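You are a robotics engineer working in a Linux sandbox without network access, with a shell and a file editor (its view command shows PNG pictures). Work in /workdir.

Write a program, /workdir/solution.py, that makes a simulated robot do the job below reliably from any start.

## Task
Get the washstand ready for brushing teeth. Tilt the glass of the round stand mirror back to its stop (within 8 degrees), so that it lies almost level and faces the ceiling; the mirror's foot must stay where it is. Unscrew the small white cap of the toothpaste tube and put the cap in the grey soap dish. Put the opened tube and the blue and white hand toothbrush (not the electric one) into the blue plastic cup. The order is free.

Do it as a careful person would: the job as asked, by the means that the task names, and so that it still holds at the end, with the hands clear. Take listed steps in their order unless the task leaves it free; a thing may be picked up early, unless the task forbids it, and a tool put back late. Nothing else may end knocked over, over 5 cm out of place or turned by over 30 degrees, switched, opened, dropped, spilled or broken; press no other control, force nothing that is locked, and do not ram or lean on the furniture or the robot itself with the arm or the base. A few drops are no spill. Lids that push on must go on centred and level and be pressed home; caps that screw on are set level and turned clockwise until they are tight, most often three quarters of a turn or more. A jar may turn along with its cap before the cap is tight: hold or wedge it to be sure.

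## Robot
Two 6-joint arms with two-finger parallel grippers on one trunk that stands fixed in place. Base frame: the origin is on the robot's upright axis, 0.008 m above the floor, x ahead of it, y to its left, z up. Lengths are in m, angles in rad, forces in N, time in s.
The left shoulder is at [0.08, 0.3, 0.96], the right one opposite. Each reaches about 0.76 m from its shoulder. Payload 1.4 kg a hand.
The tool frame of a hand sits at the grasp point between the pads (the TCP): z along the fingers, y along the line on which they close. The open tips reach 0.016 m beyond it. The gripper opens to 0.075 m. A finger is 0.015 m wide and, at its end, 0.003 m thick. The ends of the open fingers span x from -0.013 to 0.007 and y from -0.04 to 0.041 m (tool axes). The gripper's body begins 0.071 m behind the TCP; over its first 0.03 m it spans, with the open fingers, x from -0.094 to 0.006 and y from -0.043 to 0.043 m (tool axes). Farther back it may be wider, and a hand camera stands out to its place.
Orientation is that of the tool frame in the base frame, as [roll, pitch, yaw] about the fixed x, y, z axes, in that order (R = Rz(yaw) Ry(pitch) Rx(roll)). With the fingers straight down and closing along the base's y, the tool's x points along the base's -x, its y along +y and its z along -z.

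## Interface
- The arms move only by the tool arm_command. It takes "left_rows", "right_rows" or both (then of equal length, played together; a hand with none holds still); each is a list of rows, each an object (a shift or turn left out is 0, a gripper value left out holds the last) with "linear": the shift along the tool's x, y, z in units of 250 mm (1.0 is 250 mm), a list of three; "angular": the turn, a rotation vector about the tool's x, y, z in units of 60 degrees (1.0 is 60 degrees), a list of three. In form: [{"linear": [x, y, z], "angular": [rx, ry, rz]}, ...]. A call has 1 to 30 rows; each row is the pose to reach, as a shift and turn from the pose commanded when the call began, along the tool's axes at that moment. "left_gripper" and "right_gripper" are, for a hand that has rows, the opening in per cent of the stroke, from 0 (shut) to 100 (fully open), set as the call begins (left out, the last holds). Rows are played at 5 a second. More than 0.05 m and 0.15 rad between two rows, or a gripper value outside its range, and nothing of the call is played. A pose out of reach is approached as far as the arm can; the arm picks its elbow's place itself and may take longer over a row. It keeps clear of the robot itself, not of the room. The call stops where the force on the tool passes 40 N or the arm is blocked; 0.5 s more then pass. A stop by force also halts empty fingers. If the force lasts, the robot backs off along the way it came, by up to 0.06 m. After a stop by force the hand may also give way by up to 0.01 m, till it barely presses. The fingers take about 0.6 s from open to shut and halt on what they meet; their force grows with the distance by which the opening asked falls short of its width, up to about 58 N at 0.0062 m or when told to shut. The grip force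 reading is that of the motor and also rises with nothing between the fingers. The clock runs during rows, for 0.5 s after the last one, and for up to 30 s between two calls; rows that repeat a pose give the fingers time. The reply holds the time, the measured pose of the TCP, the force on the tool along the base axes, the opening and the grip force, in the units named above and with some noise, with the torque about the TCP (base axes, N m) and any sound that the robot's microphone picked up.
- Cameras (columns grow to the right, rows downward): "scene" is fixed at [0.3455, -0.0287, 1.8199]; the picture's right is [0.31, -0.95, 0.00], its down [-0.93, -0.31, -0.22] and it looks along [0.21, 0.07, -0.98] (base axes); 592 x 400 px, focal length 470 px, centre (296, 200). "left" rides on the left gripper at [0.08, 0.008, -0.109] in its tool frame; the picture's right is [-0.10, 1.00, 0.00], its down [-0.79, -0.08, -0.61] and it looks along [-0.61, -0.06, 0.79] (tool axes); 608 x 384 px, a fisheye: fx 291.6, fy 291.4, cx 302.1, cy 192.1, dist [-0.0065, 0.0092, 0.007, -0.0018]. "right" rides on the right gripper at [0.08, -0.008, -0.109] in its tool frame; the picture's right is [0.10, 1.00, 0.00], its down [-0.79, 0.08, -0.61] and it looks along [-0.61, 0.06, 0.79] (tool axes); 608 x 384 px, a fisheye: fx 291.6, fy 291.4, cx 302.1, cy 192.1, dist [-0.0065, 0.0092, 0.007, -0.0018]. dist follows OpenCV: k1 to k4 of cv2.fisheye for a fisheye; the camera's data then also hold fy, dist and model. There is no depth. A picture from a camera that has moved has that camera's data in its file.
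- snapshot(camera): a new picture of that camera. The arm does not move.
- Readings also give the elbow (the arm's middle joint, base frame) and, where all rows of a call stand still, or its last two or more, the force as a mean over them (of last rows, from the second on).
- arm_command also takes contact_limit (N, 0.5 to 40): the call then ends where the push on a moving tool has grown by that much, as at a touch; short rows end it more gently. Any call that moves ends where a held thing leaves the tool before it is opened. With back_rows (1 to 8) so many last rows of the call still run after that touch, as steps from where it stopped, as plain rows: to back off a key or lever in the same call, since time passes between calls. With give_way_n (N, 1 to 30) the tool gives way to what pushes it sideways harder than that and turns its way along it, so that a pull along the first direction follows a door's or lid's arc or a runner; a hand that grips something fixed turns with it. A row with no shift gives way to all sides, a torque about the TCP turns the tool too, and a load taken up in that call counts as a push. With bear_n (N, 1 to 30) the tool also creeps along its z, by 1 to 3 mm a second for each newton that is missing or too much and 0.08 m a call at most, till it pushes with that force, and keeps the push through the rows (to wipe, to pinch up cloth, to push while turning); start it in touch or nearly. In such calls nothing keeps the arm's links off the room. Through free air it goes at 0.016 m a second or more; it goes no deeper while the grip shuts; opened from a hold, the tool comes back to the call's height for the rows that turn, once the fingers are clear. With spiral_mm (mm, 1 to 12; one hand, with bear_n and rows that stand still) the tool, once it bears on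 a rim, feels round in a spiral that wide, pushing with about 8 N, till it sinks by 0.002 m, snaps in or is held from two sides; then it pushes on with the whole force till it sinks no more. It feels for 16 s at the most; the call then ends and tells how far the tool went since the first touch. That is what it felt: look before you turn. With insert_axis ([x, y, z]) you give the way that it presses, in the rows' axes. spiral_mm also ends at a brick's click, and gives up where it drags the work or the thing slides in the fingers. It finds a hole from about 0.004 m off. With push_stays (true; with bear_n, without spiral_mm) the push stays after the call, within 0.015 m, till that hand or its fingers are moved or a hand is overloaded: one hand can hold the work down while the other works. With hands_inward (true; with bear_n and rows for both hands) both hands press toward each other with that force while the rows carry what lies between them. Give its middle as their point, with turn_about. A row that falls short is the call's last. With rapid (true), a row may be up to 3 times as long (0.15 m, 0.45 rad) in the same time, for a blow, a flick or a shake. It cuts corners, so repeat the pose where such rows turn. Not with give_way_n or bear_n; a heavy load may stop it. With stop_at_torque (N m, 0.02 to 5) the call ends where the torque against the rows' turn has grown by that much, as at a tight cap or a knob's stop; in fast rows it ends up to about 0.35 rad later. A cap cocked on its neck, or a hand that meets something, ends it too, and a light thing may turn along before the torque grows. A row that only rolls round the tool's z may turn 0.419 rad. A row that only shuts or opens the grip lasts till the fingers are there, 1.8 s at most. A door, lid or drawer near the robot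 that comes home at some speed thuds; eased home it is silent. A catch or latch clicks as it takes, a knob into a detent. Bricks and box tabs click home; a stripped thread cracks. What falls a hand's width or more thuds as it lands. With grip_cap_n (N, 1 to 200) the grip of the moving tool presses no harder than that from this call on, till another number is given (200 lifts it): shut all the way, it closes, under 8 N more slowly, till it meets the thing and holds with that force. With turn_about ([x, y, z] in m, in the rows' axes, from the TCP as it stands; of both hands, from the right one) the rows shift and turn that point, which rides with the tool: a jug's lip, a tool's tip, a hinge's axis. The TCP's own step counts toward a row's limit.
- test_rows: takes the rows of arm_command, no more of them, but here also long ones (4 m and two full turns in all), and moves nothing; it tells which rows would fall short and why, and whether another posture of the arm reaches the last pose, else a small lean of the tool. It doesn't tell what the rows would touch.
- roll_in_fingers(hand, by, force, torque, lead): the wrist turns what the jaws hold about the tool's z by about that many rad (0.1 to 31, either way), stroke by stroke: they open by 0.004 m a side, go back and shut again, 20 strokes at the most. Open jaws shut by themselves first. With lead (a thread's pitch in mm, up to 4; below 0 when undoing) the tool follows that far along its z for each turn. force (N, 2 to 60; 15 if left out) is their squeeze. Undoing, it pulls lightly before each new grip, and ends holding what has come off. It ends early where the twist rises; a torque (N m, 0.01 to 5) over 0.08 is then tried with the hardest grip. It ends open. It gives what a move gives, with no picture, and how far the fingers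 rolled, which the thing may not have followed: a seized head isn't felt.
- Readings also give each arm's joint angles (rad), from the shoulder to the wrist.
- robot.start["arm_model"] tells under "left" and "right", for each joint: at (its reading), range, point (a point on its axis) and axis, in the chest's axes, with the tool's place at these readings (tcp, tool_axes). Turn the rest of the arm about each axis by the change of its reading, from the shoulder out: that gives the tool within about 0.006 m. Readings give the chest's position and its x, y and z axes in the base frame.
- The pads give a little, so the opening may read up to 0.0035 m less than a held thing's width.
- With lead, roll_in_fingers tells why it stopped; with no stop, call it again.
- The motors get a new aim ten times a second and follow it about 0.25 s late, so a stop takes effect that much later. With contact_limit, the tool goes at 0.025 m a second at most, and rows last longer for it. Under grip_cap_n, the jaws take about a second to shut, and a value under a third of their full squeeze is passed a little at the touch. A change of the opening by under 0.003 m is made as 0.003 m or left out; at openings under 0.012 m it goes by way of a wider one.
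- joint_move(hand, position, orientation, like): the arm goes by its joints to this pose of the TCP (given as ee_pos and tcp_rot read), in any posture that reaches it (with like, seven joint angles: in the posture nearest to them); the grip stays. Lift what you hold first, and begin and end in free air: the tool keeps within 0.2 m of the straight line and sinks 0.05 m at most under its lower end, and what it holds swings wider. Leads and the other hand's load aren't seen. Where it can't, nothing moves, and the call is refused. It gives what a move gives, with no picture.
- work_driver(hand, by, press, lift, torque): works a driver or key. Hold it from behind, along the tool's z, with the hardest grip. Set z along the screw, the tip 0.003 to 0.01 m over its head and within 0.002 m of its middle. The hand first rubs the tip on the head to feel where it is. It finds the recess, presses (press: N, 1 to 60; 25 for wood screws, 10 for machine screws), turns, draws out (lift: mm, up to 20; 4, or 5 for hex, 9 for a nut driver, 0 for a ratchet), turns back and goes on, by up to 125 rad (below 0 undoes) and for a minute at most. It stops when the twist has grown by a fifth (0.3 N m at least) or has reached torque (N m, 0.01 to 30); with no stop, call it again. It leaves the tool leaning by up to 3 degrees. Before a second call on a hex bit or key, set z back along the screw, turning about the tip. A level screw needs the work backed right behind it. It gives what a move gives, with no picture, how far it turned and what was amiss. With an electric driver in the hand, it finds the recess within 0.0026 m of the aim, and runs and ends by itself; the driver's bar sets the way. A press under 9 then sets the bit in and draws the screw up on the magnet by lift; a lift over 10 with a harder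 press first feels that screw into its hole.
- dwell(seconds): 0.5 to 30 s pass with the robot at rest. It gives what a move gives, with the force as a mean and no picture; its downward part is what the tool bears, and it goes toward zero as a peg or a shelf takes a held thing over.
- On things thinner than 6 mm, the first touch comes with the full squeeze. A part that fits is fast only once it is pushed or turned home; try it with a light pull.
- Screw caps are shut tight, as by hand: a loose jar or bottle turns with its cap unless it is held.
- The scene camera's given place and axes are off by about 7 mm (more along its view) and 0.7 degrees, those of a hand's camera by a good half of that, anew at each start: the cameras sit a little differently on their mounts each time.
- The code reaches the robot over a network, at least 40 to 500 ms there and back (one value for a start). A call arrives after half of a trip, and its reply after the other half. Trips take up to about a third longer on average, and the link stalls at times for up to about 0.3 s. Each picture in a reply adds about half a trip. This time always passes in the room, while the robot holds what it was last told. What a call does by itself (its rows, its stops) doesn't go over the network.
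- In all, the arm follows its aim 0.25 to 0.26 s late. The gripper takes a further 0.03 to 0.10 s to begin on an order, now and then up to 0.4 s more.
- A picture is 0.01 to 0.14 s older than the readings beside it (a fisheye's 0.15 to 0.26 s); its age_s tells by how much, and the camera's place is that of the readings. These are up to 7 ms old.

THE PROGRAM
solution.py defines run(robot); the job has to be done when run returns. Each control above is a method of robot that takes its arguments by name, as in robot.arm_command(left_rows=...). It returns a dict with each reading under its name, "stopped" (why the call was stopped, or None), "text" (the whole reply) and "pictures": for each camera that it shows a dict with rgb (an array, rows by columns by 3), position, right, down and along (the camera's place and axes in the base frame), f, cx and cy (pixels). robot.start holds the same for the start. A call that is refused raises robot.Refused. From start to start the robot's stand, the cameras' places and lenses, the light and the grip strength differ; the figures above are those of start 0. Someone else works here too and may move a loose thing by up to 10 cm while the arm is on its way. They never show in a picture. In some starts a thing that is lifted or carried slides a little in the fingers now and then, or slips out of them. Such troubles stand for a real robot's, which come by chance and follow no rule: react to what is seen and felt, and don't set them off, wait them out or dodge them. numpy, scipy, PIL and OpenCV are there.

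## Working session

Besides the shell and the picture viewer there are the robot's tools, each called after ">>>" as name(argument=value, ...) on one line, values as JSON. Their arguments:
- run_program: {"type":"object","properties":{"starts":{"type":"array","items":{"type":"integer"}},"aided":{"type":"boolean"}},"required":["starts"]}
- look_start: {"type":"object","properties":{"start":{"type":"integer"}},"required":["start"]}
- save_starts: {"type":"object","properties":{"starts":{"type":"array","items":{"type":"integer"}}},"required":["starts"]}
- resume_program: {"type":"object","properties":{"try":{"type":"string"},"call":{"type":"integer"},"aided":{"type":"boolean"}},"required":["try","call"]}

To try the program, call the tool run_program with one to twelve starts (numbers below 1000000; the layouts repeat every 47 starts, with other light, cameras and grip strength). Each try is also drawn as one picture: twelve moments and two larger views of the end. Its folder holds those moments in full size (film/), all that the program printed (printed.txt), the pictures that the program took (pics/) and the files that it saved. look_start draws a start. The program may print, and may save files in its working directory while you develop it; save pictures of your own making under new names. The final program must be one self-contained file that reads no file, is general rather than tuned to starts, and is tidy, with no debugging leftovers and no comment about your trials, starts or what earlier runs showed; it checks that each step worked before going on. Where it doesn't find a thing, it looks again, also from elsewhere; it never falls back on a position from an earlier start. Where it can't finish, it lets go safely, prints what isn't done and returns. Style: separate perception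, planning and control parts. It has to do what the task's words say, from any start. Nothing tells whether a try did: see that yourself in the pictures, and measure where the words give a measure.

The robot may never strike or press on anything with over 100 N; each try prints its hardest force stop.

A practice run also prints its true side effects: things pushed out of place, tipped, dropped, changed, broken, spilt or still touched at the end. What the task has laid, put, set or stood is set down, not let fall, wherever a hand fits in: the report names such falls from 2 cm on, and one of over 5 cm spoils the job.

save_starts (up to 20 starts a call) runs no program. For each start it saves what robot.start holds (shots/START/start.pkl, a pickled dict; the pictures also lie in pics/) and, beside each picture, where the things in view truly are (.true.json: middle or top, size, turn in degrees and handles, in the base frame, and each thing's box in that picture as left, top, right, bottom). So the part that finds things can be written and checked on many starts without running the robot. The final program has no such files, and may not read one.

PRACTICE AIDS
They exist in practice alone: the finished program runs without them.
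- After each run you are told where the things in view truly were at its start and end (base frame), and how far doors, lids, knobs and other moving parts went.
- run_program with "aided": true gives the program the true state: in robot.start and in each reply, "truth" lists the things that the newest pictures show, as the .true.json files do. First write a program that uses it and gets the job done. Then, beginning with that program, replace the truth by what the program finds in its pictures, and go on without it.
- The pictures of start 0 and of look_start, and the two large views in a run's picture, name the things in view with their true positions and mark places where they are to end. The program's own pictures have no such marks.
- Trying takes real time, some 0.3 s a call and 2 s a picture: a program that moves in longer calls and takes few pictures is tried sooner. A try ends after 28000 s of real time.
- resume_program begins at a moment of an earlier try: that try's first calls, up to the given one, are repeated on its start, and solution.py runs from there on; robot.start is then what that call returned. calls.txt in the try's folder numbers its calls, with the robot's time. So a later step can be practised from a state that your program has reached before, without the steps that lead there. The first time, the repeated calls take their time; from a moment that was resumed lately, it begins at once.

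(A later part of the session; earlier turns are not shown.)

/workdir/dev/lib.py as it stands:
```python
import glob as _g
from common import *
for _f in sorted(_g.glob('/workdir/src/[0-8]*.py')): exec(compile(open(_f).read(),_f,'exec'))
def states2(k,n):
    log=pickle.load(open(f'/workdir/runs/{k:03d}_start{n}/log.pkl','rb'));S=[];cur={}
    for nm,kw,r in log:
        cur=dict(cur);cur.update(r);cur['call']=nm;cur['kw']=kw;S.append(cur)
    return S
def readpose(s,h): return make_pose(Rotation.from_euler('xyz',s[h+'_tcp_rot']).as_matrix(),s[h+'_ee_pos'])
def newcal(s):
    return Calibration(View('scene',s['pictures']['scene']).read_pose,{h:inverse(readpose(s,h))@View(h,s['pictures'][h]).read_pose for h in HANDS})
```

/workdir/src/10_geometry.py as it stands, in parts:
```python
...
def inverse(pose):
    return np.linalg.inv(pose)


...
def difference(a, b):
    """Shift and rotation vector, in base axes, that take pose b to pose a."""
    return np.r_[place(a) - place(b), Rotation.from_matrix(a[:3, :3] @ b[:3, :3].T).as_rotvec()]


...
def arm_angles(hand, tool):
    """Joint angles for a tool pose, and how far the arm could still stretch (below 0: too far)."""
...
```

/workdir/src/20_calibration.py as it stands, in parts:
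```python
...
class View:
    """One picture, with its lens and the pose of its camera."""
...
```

```bash
cd /workdir/dev && python3 -c "
from lib import *
S=states2(5,0);cal=newcal(S[0]);D={r['i']:r for r in pickle.load(open('tc_5_0.pkl','rb'))}
I=[i for i,s in enumerate(S) if s['kw'].get('camera')=='left'][:24]
M=pickle.load(open('m5_0.pkl','rb'))
for k,i in enumerate(I):
    s=S[i];v=View('left',s['pictures']['left']);T=readpose(s,'left')
    print(k,s['clock'],arm_angles('left',T)[0].round(2),(difference(v.read_pose@inverse(cal.read_mounts['left']),T)*1000).round(0),s['pictures']['left']['age_s'],s['left_contact_force'],len(M[k][4]),D[i]['n'],int(D[i]['good']),(D[i]['err']*1000).round(0))
"
```

```text
0 12.6 [-0.52  0.04  1.65  0.81  1.33 -0.32] [ 0. -0.  0. -2. -1.  0.] 0.247 [-1.2, 1.6, -0.2] 713 1387 796 [  1.  11. -13.  68.  95. -18.]
1 17.3 [-0.15 -0.09  2.06  0.46  1.56 -1.52] [-0.  0. -0. -2.  1. -0.] 0.239 [3.4, -2.1, 1.2] 313 729 431 [  2.   3. -18.  25. 114. -24.]
2 20.4 [-0.35  0.48  1.35  0.9   1.4  -1.33] [-0. -0.  0. -2.  1.  0.] 0.231 [-3.6, 1.7, -1.0] 363 802 448 [ -1.  10.  -9.  40. 113. -18.]
3 23.6 [-0.39  0.02  1.67  0.69  1.5  -0.78] [-0.  0. -0. -2.  0. -0.] 0.229 [3.9, -0.1, 0.7] 708 1307 795 [  2.  10. -17.  57. 103. -15.]
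4 28.0 [-0.57  0.22  1.45  1.05  1.25  0.32] [ 0. -0.  1. -2. -2.  0.] 0.232 [-3.0, 2.3, -3.1] 428 999 502 [  1.  12.  -8.  67.  89. -15.]
5 32.0 [-0.53 -0.    1.66  1.04  0.98 -0.71] [ 0.  0.  0. -2. -1. -1.] 0.236 [2.9, -2.0, 1.8] 567 1183 707 [  1.   9. -10.  66. 107. -18.]
6 35.2 [-0.66  0.19  1.63  0.95  1.03 -0.34] [ 0. -0.  0. -1. -1.  0.] 0.241 [-1.5, 2.3, -1.6] 592 1197 703 [  3.  14.  -7.  79.  94. -13.]
7 39.1 [-0.6   0.12  1.54  0.74  1.64  0.68] [ 0. -0.  0. -3. -1. -1.] 0.238 [1.1, -0.9, -1.7] 492 656 62 [ -4. -27.  13.  12.  -1.  16.]
8 42.7 [-0.46  0.95  0.62  1.06  1.34  1.54] [-0. -1.  1. -3. -2. -1.] 0.232 [-2.3, 0.8, 0.3] 441 761 512 [-15.   3. -16.  55. 105. -36.]
9 46.4 [-0.74  0.46  1.51  0.71  0.99  0.42] [ 0. -0.  0. -2. -2. -1.] 0.243 [3.3, -3.8, 1.0] 346 724 408 [  6.  15. -10.  89.  84. -16.]
10 50.6 [-0.67  0.44  1.7   0.73  1.01  1.66] [-0. -1. -0. -4. -2. -1.] 0.246 [1.7, -1.8, 0.5] 457 730 537 [  6.  11. -10.  70.  92. -25.]
11 55.0 [-0.69  0.1   1.59  0.79  1.58  0.51] [ 1. -0.  0. -2. -1.  1.] 0.229 [-1.0, 0.2, -3.0] 479 742 68 [ -4. -12. -10. -19. -15.   4.]
12 58.7 [-0.56  0.74  0.71  1.17  1.83 -0.28] [ 0.  0.  0. -2. -1.  0.] 0.24 [-5.4, 2.0, -1.8] 693 1207 762 [-10.  11. -11.  72.  85. -28.]
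13 63.1 [-0.54  0.64  1.    1.16  1.4   1.11] [ 0. -0.  0. -4. -1. -0.] 0.236 [1.8, -0.9, -0.1] 440 728 486 [ -0.  12.  -9.  57.  91. -24.]
14 67.0 [-0.55  0.22  1.61  1.02  0.83  0.21] [ 0. -1.  0. -2. -2. -1.] 0.223 [3.1, -3.4, 0.7] 385 843 488 [  3.   7.  -6.  66. 104. -15.]
15 70.4 [-0.69  0.35  1.61  0.97  0.69  0.69] [-0. -1.  0. -1. -2. -2.] 0.245 [-2.2, 0.7, 0.5] 298 671 383 [  9.  10.  -4.  78.  96. -13.]
16 73.5 [-0.46  0.26  1.55  0.88  1.1   0.6 ] [ 0. -1.  0. -3. -2. -1.] 0.223 [0.2, -0.3, -3.3] 353 784 405 [  1.   7.  -9.  58. 103. -21.]
17 76.6 [-0.59  0.21  1.64  0.71  1.16  0.99] [ 0. -0.  1. -3. -2. -1.] 0.248 [2.7, -1.9, 1.6] 383 741 464 [  4.  12. -14.  71.  89. -18.]
18 80.0 [0.25 0.01 1.78 0.94 2.11 1.29] [ 0. -0.  0. -2. -2. -1.] 0.23 [3.9, 0.7, 1.9] 276 748 333 [ -1.  -6. -10. -23.  84. -15.]
19 85.4 [-0.3  -0.18  1.91  0.85  1.33 -1.11] [-0.  0. -0. -3.  0. -2.] 0.221 [4.0, -0.5, 2.1] 460 979 536 [ -1.   7. -13.  36. 113. -19.]
20 88.4 [-0.6   0.4   1.22  1.18  1.24 -1.76] [-0.  0. -0. -2.  1.  1.] 0.223 [-3.6, 2.5, -2.6] 451 920 511 [  2.  14.  -9.  66. 105. -19.]
21 91.5 [-0.55  0.4   1.53  0.36  1.31 -1.57] [-0.  0. -0. -1.  1. -1.] 0.245 [2.6, -1.5, 2.2] 487 947 571 [  6.  10. -22.  76. 102. -23.]
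22 96.9 [-0.53  0.68  1.05  0.64  1.45  0.57] [ 0. -0.  0. -3. -1. -1.] 0.239 [-5.9, 4.2, -1.8] 404 702 213 [ -2.  16. -21.  53.  78. -21.]
23 102.0 [-0.41  0.57  1.36  0.52  2.14 -0.99] [-0. -0. -0. -1.  0. -0.] 0.248 [4.7, -2.3, 0.1] 535 935 581 [  6.  10. -14.  56.  88. -20.]
```

```bash
cd /workdir; ls; ls dev src runs; cat src/10_geometry.py
```

```text
dev
pics
runs
shots
solution.py
src
start0
dev:
aik.py
cal5_0.npy
cal5_1.npy
cal5_2.npy
cal5b_0.npy
cal5b_1.npy
cal5b_2.npy
cam.py
common.py
ctl0.py
errfit.py
ex1.py
ex2.py
fixmos.py
handerr.py
kin.py
lib.py
m5_0.pkl
m5_1.pkl
m5_2.pkl
mosaic.npz
mosaic.py
mosaic2.npz
reach.py
reg.py
tc_4.pkl
tc_5_0.pkl
tc_5_1.pkl
tc_5_2.pkl
testcal.py
testcal2.py
testcal3.py
track.py
truecam.py

runs:
004_start0
005_start0
005_start1
005_start2

src:
10_geometry.py
20_calibration.py
"""Gets a washstand ready for brushing teeth with a two-armed robot.

The file has five parts: geometry, perception, planning, control and the job itself.
Poses are 4x4 matrices in the base frame; lengths are in m, angles in rad, forces in N.
"""
import itertools

import cv2
import numpy as np
from scipy.optimize import least_squares, minimize
from scipy.spatial.transform import Rotation


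class StepFailed(Exception):
    """A step did not have the effect that it was meant to have."""


# ======================================================================================
# Geometry: poses and the arms' kinematics
# ======================================================================================

EX, EY, EZ = np.eye(3)
DEG = np.pi / 180
HANDS = ("left", "right")
SIDE = {"left": 1, "right": -1}
OTHER = {"left": "right", "right": "left"}


def unit(v):
    v = np.asarray(v, float)
    return v / (np.linalg.norm(v, axis=-1, keepdims=True) + 1e-12)


def make_pose(rot, pos):
    rot, pos = np.asarray(rot, float), np.asarray(pos, float)
    pose = np.zeros(np.broadcast_shapes(rot.shape[:-2], pos.shape[:-1]) + (4, 4))
    pose[..., :3, :3], pose[..., :3, 3], pose[..., 3, 3] = rot, pos, 1
    return pose


def shift(vector):
    return make_pose(np.eye(3), vector)


def turn(axis, angle=1.0):
    rotvec = np.asarray(axis, float) * np.asarray(angle, float)[..., None]
    rot = Rotation.from_rotvec(rotvec.reshape(-1, 3)).as_matrix()
    return make_pose(rot.reshape(rotvec.shape[:-1] + (3, 3)), np.zeros(3))


def nudge(six, about=(0, 0, 0)):
    """The motion that turns by six[3:] about a point and shifts by six[:3]."""
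    about = np.asarray(about, float)
    return shift(about + six[:3]) @ turn(six[3:]) @ shift(-about)


def inverse(pose):
    return np.linalg.inv(pose)


def place(pose):
    return pose[..., :3, 3]


def axis(pose, i):
    return pose[..., :3, i]


def apply(pose, points):
    """Points (n, 3) moved by one pose, or by each of many."""
    return np.atleast_2d(points) @ np.swapaxes(pose[..., :3, :3], -1, -2) + pose[..., None, :3, 3]


def difference(a, b):
    """Shift and rotation vector, in base axes, that take pose b to pose a."""
    return np.r_[place(a) - place(b), Rotation.from_matrix(a[:3, :3] @ b[:3, :3].T).as_rotvec()]


def aimed(z, y, pos=(0, 0, 0)):
    """The pose with this z axis whose y axis is nearest to y."""
    z, y = np.broadcast_arrays(unit(z), y)
    x = unit(np.cross(y, z))
    return make_pose(np.stack([x, np.cross(z, x), z], -1), pos)


def heading(angle):
    angle = np.asarray(angle, float)
    return np.stack([np.cos(angle), np.sin(angle), 0 * angle], -1)


def bearing(vector):
    return np.arctan2(vector[..., 1], vector[..., 0])


def skew(v):
    return np.cross(np.eye(3), np.asarray(v)[..., None, :])


def grid(*values):
    """All combinations of the values, as one flat array for each argument."""
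    return [g.ravel() for g in np.meshgrid(*values, indexing="ij")]


ARM_ROOT = {hand: np.array([0.06, 0.3 * SIDE[hand], 0.96]) for hand in HANDS}
SHOULDER_OUT, UPPER_ARM, WRIST_LINK, HAND_LENGTH, FINGER_OFFSET = 0.02, 0.264, 0.0741, 0.1662, 0.044
FOREARM, FOREARM_BEND = np.hypot(0.245, 0.06), np.arctan2(0.06, 0.245)
JOINT_LOW = np.array([-2.5, -1.5, 0.04, -1.5, 0.1, -2.05])
JOINT_HIGH = np.array([2.5, 2.0, 3.0, 1.5, 3.04, 2.05])


def arm_chain(hand, q):
    """Tool pose, (shoulder, elbow, fourth joint, wrist) and fifth axis at the joint angles q.

    Both arms count their joints like the right one here.
    """
    q = np.asarray(q, float)
    out, across = heading(q[..., 0]), heading(q[..., 0] + np.pi / 2)
    q2, q3, q4, q5, q6 = (q[..., i, None] for i in range(1, 6))
    shoulder = ARM_ROOT[hand] + SHOULDER_OUT * out
    elbow = shoulder + UPPER_ARM * (np.sin(q2) * out + np.cos(q2) * EZ)
    lean = q2 + q3 - FOREARM_BEND
    fourth = elbow + FOREARM * (np.sin(lean) * out + np.cos(lean) * EZ)
    pitch = q2 + q3 + q4 - np.pi / 2
    ahead, up = np.cos(pitch) * out - np.sin(pitch) * EZ, np.sin(pitch) * out + np.cos(pitch) * EZ
    wrist = fourth + WRIST_LINK * ahead
    z = np.sin(q5) * ahead + np.cos(q5) * across
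    x = -np.cos(q6) * up - np.sin(q6) * np.cross(z, up)
    tool = make_pose(np.stack([x, np.cross(z, x), z], -1), wrist + HAND_LENGTH * z + FINGER_OFFSET * x)
    return tool, (shoulder, elbow, fourth, wrist), up


def arm_angles(hand, tool):
    """Joint angles for a tool pose, and how far the arm could still stretch (below 0: too far)."""
    x, z = axis(tool, 0), axis(tool, 2)
    wrist = place(tool) - HAND_LENGTH * z - FINGER_OFFSET * x - ARM_ROOT[hand]
    q1 = bearing(wrist)
    out, across = heading(q1), heading(q1 + np.pi / 2)
    pitch = np.arctan2(-z[..., 2], (z * out).sum(-1))
    q5 = np.arccos(np.clip((z * across).sum(-1), -1, 1))
    up = np.sin(pitch)[..., None] * out + np.cos(pitch)[..., None] * EZ
    q6 = np.arctan2(-(x * np.cross(z, up)).sum(-1), -(x * up).sum(-1))
    ahead = (wrist * out).sum(-1) - SHOULDER_OUT - WRIST_LINK * np.cos(pitch)
    above = wrist[..., 2] + WRIST_LINK * np.sin(pitch)
    span = np.hypot(ahead, above)
    at_shoulder = np.arccos(np.clip((UPPER_ARM**2 + span**2 - FOREARM**2) / (2 * UPPER_ARM * span), -1, 1))
    at_elbow = np.arccos(np.clip((UPPER_ARM**2 + FOREARM**2 - span**2) / (2 * UPPER_ARM * FOREARM), -1, 1))
    q2 = np.arctan2(ahead, above) - at_shoulder
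    q3 = np.pi - at_elbow + FOREARM_BEND
    return np.stack([q1, q2, q3, pitch + np.pi / 2 - q2 - q3, q5, q6], -1), UPPER_ARM + FOREARM - span


def arm_sag(q):
    """How far gravity bends each joint beyond its reading."""
    q2, q3, q4, q5 = (q[..., i] for i in range(1, 5))
    pitch = q2 + q3 + q4 - np.pi / 2
    sag = np.zeros_like(q)
    sag[..., 1] = 0.018 * (UPPER_ARM * np.sin(q2) + FOREARM * np.sin(q2 + q3 - FOREARM_BEND))
    sag[..., 3] = 0.05 * (WRIST_LINK + 0.08 * np.sin(q5)) * np.cos(pitch)
    sag[..., 4] = 0.004 * np.cos(q5) * np.sin(pitch)
    return sag
```

```bash
cd /workdir; cat src/20_calibration.py; cat dev/common.py dev/lib.py
```

```text
# ======================================================================================
# Perception: cameras, and what the counter's veins tell about their true places
# ======================================================================================

def blur(image, sigma):
    return cv2.GaussianBlur(image, (0, 0), sigma)


def sample(image, pixels, mode=cv2.INTER_LINEAR):
    """The image's values at pixel positions (..., 2); 0 outside."""
    pixels = np.asarray(pixels, np.float32)
    flat = np.ascontiguousarray(pixels.reshape(-1, pixels.shape[-2], 2))
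    return cv2.remap(image, flat, None, mode).reshape(pixels.shape[:-1] + image.shape[2:])


class View:
    """One picture, with its lens and the pose of its camera."""

    def __init__(self, camera, picture):
        self.camera = camera
        self.rgb = np.asarray(picture["rgb"], np.uint8)
        axes = np.c_[picture["right"], picture["down"], picture["along"]]
        self.read_pose = make_pose(Rotation.from_matrix(axes).as_matrix(), picture["position"])
        self.pose = self.read_pose
        self.focal = np.array([picture["f"], picture.get("fy", picture["f"])], float)
        self.centre = np.array([picture["cx"], picture["cy"]], float)
        self.fisheye = np.asarray(picture["dist"], float) if picture.get("model") == "fisheye" else None

    def _stretch(self, angle):
        return np.polyval(np.r_[self.fisheye[::-1], 1], angle**2)

    def project(self, points):
        local = (np.asarray(points) - place(self.pose)) @ self.pose[:3, :3]
        if self.fisheye is None:
            return local[..., :2] / np.maximum(local[..., 2:], 1e-3) * self.focal + self.centre
        radius = np.hypot(local[..., :1], local[..., 1:2]) + 1e-12
        angle = np.arctan2(radius, local[..., 2:])
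        return local[..., :2] * (angle * self._stretch(angle) / radius) * self.focal + self.centre

    def local_rays(self, pixels):
        flat = (np.asarray(pixels, float) - self.centre) / self.focal
        if self.fisheye is None:
            return unit(np.concatenate([flat, np.ones_like(flat[..., :1])], -1))
        angle = radius = np.linalg.norm(flat, axis=-1, keepdims=True)
        for _ in range(6):
            angle = radius / self._stretch(angle)
        return np.concatenate([unit(flat) * np.sin(angle), np.cos(angle)], -1)


def hit_level(camera_pose, local_rays, height):
    """Where rays meet a level plane, and how x and y there follow a small motion of the camera."""
    rays = local_rays @ camera_pose[:3, :3].T
    reach = rays * (height - camera_pose[2, 3]) / rays[:, 2:]
    slide = np.concatenate([np.broadcast_to(np.eye(2), (len(rays), 2, 2)), -(rays[:, :2] / rays[:, 2:])[..., None]], -1)
    return place(camera_pose) + reach, np.concatenate([slide, -slide @ skew(reach)], -1)


MAP_STEP = 0.002
MAP_XY = np.stack(np.meshgrid(np.arange(0.25, 1.1, MAP_STEP), np.arange(-0.7, 0.7, MAP_STEP), indexing="ij"), -1)


def map_points(height):
    """A level grid over all that the arms can reach or see well."""
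    return np.dstack([MAP_XY, np.full(MAP_XY.shape[:2], height)])


def bare_stone(view):
    """Mask of the pixels that are bright and without colour, like the bare counter."""
    colour = blur(view.rgb.astype(np.float32), 1.0)
    grey = colour.mean(-1)
    bright = np.percentile(grey, 80)
    colour /= np.median(colour[grey >= 0.9 * bright], 0) + 1e-3
    saturation = np.ptp(colour, axis=-1) / (colour.mean(-1) + 0.02)
    mask = (grey > 0.6 * bright) & (saturation < 0.13) & (view.rgb.min(-1) < 250)
    size = 3 if view.fisheye is None else 7
    return cv2.erode(mask.astype(np.uint8), np.ones((size, size)), borderValue=0)


class VeinMatcher:
    """Finds points of the counter that a hand's picture and the scene picture both show."""

    COARSE = dict(fine=1.5, wide=6.0, half=14, stride=12)
    FINE = dict(fine=0.8, wide=4.0, half=10, stride=9)

    def __init__(self, scene, view, height):
        self.scene, self.view, self.height = scene, view, height
        self.points = map_points(height)
        self.layers = {v: (blur(np.log1p(v.rgb.mean(-1, dtype=np.float32)), sigma), bare_stone(v))
                       for v, sigma in ((scene, 0.3), (view, 1.0))}

    def _veins(self, view, fine, wide):
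        shade, mask = self.layers[view]
        pixels = view.project(self.points)
        mask = sample(mask, pixels, cv2.INTER_NEAREST).astype(np.float32)
        mask *= np.linalg.norm(self.points - place(view.pose), axis=-1) < 3.2 * (view.pose[2, 3] - self.height)
        shade = sample(shade, pixels) * mask
        band = blur(shade, fine) / (blur(mask, fine) + 1e-4) - blur(shade, wide) / (blur(mask, wide) + 1e-4)
        return np.tanh(band * mask / 0.025), mask

    def _correlate(self, search, fine, wide, half, stride):
        """Patch centres, and each patch's likeness to the scene picture at shifts up to `search` cells."""
        known, known_mask = self._veins(self.scene, fine, wide)
        seen, seen_mask = self._veins(self.view, fine, wide)
        cover = cv2.blur(known_mask * seen_mask, (2 * half + 1,) * 2)
        rim = half + search
        cells = [(i, j) for i in range(rim, seen.shape[0] - rim, stride)
                 for j in range(rim, seen.shape[1] - rim, stride) if cover[i, j] > 0.55]
        if len(cells) < 25:
            raise StepFailed("too little of the counter is in view")
        likeness = [cv2.matchTemplate(known[i - rim:i + rim + 1, j - rim:j + rim + 1],
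                                      seen[i - half:i + half + 1, j - half:j + half + 1], cv2.TM_CCORR_NORMED)
                    for i, j in cells]
        return self.points[tuple(np.transpose(cells))], np.array(likeness)

    def _local_rays(self, view, points):
        return unit(apply(inverse(view.pose), points))

    def _follow(self, centres):
        return hit_level(self.view.pose, self._local_rays(self.view, centres), self.height)[1] / MAP_STEP

    def _search_pose(self, search, spread):
        """Moves the hand's camera to where all patches together agree best with the scene picture."""
        centres, likeness = self._correlate(search, **self.COARSE)
        votes, follow = np.maximum(likeness, 0)**2, self._follow(centres).reshape(-1, 6)
        rng = np.random.default_rng(0)
        best, cover = np.zeros(6), spread
        for count in (6000, 1000, 1000, 1000, 1000):
            trials = np.vstack([best, rng.multivariate_normal(best, cover, count)])
            cells = np.rint(trials @ follow.T).astype(int).reshape(len(trials), -1, 2)
            inside = (np.abs(cells) <= search).all(-1)
            cells = np.clip(cells + search, 0, 2 * search)
            score = (votes[np.arange(len(centres)), cells[..., 0], cells[..., 1]] * inside).sum(1)
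            leaders = trials[np.argsort(-score)[:25]]
            best, cover = leaders[0], np.cov(leaders.T) + 4e-4 * spread
        self.view.pose = nudge(best, place(self.view.pose)) @ self.view.pose

    def _peaks(self, search):
        """Centres of well-matched patches, their shifts (cells) and weights that say how sharp those are."""
        centres, likeness = self._correlate(search, **self.FINE)
        inner = likeness[:, 1:-1, 1:-1].reshape(len(centres), -1)
        rows, columns = np.add(np.unravel_index(inner.argmax(1), (2 * search - 1,) * 2), 1)

        def at(i, j):
            return likeness[np.arange(len(centres)), rows + i, columns + j]

        slope = np.stack([at(1, 0) - at(-1, 0), at(0, 1) - at(0, -1)], -1) / 2
        mixed = (at(1, 1) + at(-1, -1) - at(1, -1) - at(-1, 1)) / 4
        curve = np.stack([at(1, 0) + at(-1, 0) - 2 * at(0, 0), mixed, mixed, at(0, 1) + at(0, -1) - 2 * at(0, 0)], -1)
        sharp, ways = np.linalg.eigh(-curve.reshape(-1, 2, 2))
        sharp = np.maximum(sharp, 0.01)
        rest = np.clip(np.einsum("kij,ki->kj", ways, slope) / sharp, -1, 1)
        shifts = np.stack([rows, columns], -1) - search + np.einsum("kij,kj->ki", ways, rest)
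        weights = np.sqrt(12 * sharp / (1.05 - at(0, 0))[:, None])[..., None] * ways.transpose(0, 2, 1)
        good = at(0, 0) > 0.45
        return centres[good], shifts[good], weights[good], len(centres)

    def pairs(self, spread):
        """Rays of both cameras to the same points, with weights; spread is the covariance of the pose."""
        self._search_pose(26, spread)
        self._search_pose(8, spread / 9)
        for search in (4, 3):
            centres, shifts, weights, tried = self._peaks(search)
            hand_rays = self._local_rays(self.view, centres)
            design, wanted = weights @ self._follow(centres), np.einsum("kij,kj->ki", weights, shifts)
            motion = np.zeros(6)
            for tolerance in (16, 16, 8, 4, 4, 4):
                trust = 1 / (1 + ((wanted - design @ motion)**2).sum(1) / tolerance)
                motion = np.linalg.solve(np.einsum("k,kij,kil->jl", trust, design, design) + inverse(spread),
                                         np.einsum("k,kij,ki->j", trust, design, wanted))
            self.view.pose = nudge(motion, place(self.view.pose)) @ self.view.pose
        good = trust > 0.4
        if good.sum() < max(30, 0.25 * tried):
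            raise StepFailed("the counter's veins do not match")
        scene_rays = self._local_rays(self.scene, centres + MAP_STEP * np.c_[shifts, np.zeros(len(shifts))])
        return hand_rays[good], scene_rays[good], (weights * np.sqrt(trust / 6)[:, None, None] / MAP_STEP)[good]


def find_fingertips(views, expected):
    """Pixels of the two open fingertips: they stay dark while the counter passes behind them."""
    grey = np.sort([v.rgb.mean(-1, dtype=np.float32) for v in views], axis=0)[(2 * len(views)) // 3]
    tips = []
    for near in expected:
        zoom, half = 4, 26
        patch = cv2.getRectSubPix(grey, (2 * half + 1,) * 2, tuple(map(float, near)))
        patch = cv2.resize(patch, None, fx=zoom, fy=zoom, interpolation=cv2.INTER_CUBIC)
        dark = (patch < (np.median(patch) + patch.min()) / 2).astype(np.uint8)
        count, labels, stats, _ = cv2.connectedComponentsWithStats(dark)
        if count < 2:
            return None
        rows, columns = np.nonzero(labels == 1 + stats[1:, cv2.CC_STAT_AREA].argmax())
        if rows.min() == 0 or rows.max() < len(patch) - 1:
            return None
        tip = np.array([columns[rows < rows.min() + 3 * zoom].mean(), rows.min()])
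        tips.append(near - half + (tip + 0.5) / zoom - 0.5)
    return np.array(tips)


class Calibration:
    """The true places of arms, cameras and counter, which the readings give only roughly.

    The unknowns are the scene camera's misplacement, the counter's height and, for each arm,
    the misplacement of its root, the offsets of its joints and the misplacement of its camera.
    """

    SCENE, HEIGHT = slice(0, 6), 6
    ARM = {"left": slice(7, 25), "right": slice(25, 43)}
    ARM_DOUBT = np.r_[[0.007] * 3, [0.01] * 3, 0.015, 0.015, 0.015, 0.06, 0.04, 0.07, [0.003] * 3, [0.006] * 3]
    DOUBT = np.r_[0.007, 0.007, 0.012, [0.01] * 3, 0.02, ARM_DOUBT, ARM_DOUBT]
    POSE_NOISE = np.r_[[0.0005] * 3, [0.0015] * 3]
    USUAL_COUNTER_HEIGHT = 0.78
    OPEN_TIPS = np.array([[0.005, -0.039, 0.016], [0.005, 0.039, 0.016]])

    def __init__(self, scene_read_pose, read_mounts):
        self.scene_read_pose, self.read_mounts = scene_read_pose, read_mounts
        self.errors = np.zeros(len(self.DOUBT))
        self.covariance = np.diag(self.DOUBT**2)
        self.matches, self.tip_rays = [], {}

    @property
    def counter(self):
        return self.USUAL_COUNTER_HEIGHT + self.errors[self.HEIGHT]

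    def _arm(self, hand):
        root, offsets, mount = self.errors[self.ARM[hand]].reshape(3, 6)
        return nudge(root, ARM_ROOT[hand]), offsets, mount

    def mount(self, hand):
        return self.read_mounts[hand] @ nudge(self._arm(hand)[2])

    def chain(self, hand, q):
        """Like arm_chain, but where the arm truly is when its joints read q."""
        root, offsets, _ = self._arm(hand)
        q = np.asarray(q, float)
        tool, joints, fifth = arm_chain(hand, q + offsets + arm_sag(q))
        return root @ tool, [j @ root[:3, :3].T + place(root) for j in joints], fifth

    def tool(self, hand, q):
        return self.chain(hand, q)[0]

    def angles(self, hand, tool):
        """Like arm_angles, but the readings at which the tool truly has this pose."""
        root, offsets, _ = self._arm(hand)
        q, slack = arm_angles(hand, inverse(root) @ tool)
        return q - offsets - arm_sag(q - offsets), slack

    def camera(self, name, read_pose):
        if name == "scene":
            return nudge(self.errors[self.SCENE], place(read_pose)) @ read_pose
        q, _ = arm_angles(name, read_pose @ inverse(self.read_mounts[name]))
        return self.tool(name, q) @ self.mount(name)

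    def _slopes(self, change, part):
        """Derivatives of change(), which is 0 at the present errors, by the errors in `part`."""
        columns = {}
        for i in range(part.start, part.stop):
            self.errors[i] += 1e-5
            columns[i] = change() / 1e-5
            self.errors[i] -= 1e-5
        blank = 0 * columns[part.start]
        return np.stack([columns.get(i, blank) for i in range(len(self.errors))], -1)

    def _camera_slopes(self, name, read_pose):
        pose = self.camera(name, read_pose)
        part = self.SCENE if name == "scene" else self.ARM[name]
        slopes = self._slopes(lambda: difference(self.camera(name, read_pose), pose), part)
        slopes[2, self.HEIGHT] = -1
        return pose, slopes

    def add_view(self, scene, view):
        """Learns from one picture of the counter by a hand's camera; False if it is of no use."""
        scene.pose = self.camera("scene", scene.read_pose)
        view.pose, slopes = self._camera_slopes(view.camera, view.read_pose)
        loose = 0.004 if self.matches else 0.012
        spread = slopes @ self.covariance @ slopes.T + np.diag(np.r_[[loose] * 3, [0.01] * 3]**2)
        try:
            self.matches.append((view, *VeinMatcher(scene, view, self.counter).pairs(spread)))
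        except StepFailed:
            return False
        self._solve(2)
        return True

    def add_fingertips(self, views):
        """Ties a hand's camera to its fingers, from pictures taken with the hand fully open."""
        hand, view = views[0].camera, views[0]
        expected = view.project(apply(view.pose @ inverse(self.mount(hand)), self.OPEN_TIPS))
        tips = find_fingertips(views, expected)
        if tips is not None:
            self.tip_rays[hand] = view.local_rays(tips)
            self._solve(2)

    def view_count(self, hand):
        return sum(match[0].camera == hand for match in self.matches)

    def _tip_miss(self, hand):
        return (unit(apply(inverse(self.mount(hand)), self.OPEN_TIPS)) - self.tip_rays[hand]).ravel() / 0.003

    def _solve(self, rounds):
        for _ in range(rounds):
            normal, pull = np.diag(self.DOUBT**-2), -self.errors / self.DOUBT**2
            scene_pose, scene_slopes = self._camera_slopes("scene", self.scene_read_pose)
            for view, hand_rays, scene_rays, weights in self.matches:
                pose, slopes = self._camera_slopes(view.camera, view.read_pose)
                by_hand, follow = hit_level(pose, hand_rays, self.counter)
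                by_scene, scene_follow = hit_level(scene_pose, scene_rays, self.counter)
                miss = np.einsum("kij,kj->ki", weights, (by_hand - by_scene)[:, :2]).ravel()
                own = (weights @ follow).reshape(-1, 6)
                design = own @ slopes - (weights @ scene_follow).reshape(-1, 6) @ scene_slopes
                # Each picture's pose also has a small error of its own, which is eliminated here.
                excused = own @ np.linalg.solve(own.T @ own + np.diag(self.POSE_NOISE**-2), own.T @ design)
                normal += (design - excused).T @ design
                pull -= (design - excused).T @ miss
            for hand in self.tip_rays:
                miss = self._tip_miss(hand)
                design = self._slopes(lambda: self._tip_miss(hand) - miss, self.ARM[hand])
                normal += design.T @ design
                pull -= design.T @ miss
            self.covariance = inverse(normal)
            self.errors += self.covariance @ pull


import json,pickle,numpy as np,cv2
def start(n): return pickle.load(open(f'/workdir/shots/{n}/start.pkl','rb'))
def truth(n):
    T={}
    for c in ['left','right','scene']:
        for t in json.load(open(f'/workdir/shots/{n}/pics/000_{c}.true.json'))['things']:
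            T[t['name']]=dict(t,cam=c)
    return T
def save(p,rgb): cv2.imwrite(p,rgb[...,::-1] if rgb.ndim==3 else rgb)
def sheet(ims,cols):
    h=max(i.shape[0] for i in ims);w=max(i.shape[1] for i in ims)
    rows=(len(ims)+cols-1)//cols
    S=np.zeros((rows*h,cols*w,3),np.uint8)
    for k,i in enumerate(ims):
        S[k//cols*h:k//cols*h+i.shape[0],k%cols*w:k%cols*w+i.shape[1]]=i
    return S
import glob,os
def rdir(k): return sorted(glob.glob(f'/workdir/runs/{k:03d}_*'))[0]
def pic(k,name):
    f=glob.glob(f'{rdir(k)}/pics/{name:03d}_*.png')[0] if isinstance(name,int) else f'{rdir(k)}/pics/{name}.png'
    d=json.load(open(f[:-3]+'json'));d={a:(np.array(b) if isinstance(b,list) else b) for a,b in d.items()}
    d['rgb']=cv2.imread(f)[...,::-1].copy();d['name']=os.path.basename(f)[:-4];return d
def lab(im,t):
    im=im.copy();cv2.putText(im,str(t),(4,16),0,0.5,(255,255,0),1);return im
def picsheet(k,names,cols=3,out='/workdir/pics/z.png',scale=1):
    save(out,sheet([lab(cv2.resize(pic(k,n)['rgb'],None,fx=scale,fy=scale,interpolation=cv2.INTER_AREA if scale<1 else cv2.INTER_CUBIC),pic(k,n)['name']) for n in names],cols))
np.set_printoptions(precision=4,suppress=True,linewidth=170)
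def states(k):
    log=pickle.load(open(rdir(k)+'/log.pkl','rb'));S=[];cur={}
    for n,kw,r in log:
        cur=dict(cur);cur.update(r);cur['call']=n;cur['kw']=kw;S.append(cur)
    return S
import glob as _g
from common import *
for _f in sorted(_g.glob('/workdir/src/[0-8]*.py')): exec(compile(open(_f).read(),_f,'exec'))
def states2(k,n):
    log=pickle.load(open(f'/workdir/runs/{k:03d}_start{n}/log.pkl','rb'));S=[];cur={}
    for nm,kw,r in log:
        cur=dict(cur);cur.update(r);cur['call']=nm;cur['kw']=kw;S.append(cur)
    return S
def readpose(s,h): return make_pose(Rotation.from_euler('xyz',s[h+'_tcp_rot']).as_matrix(),s[h+'_ee_pos'])
def newcal(s):
    return Calibration(View('scene',s['pictures']['scene']).read_pose,{h:inverse(readpose(s,h))@View(h,s['pictures'][h]).read_pose for h in HANDS})
```

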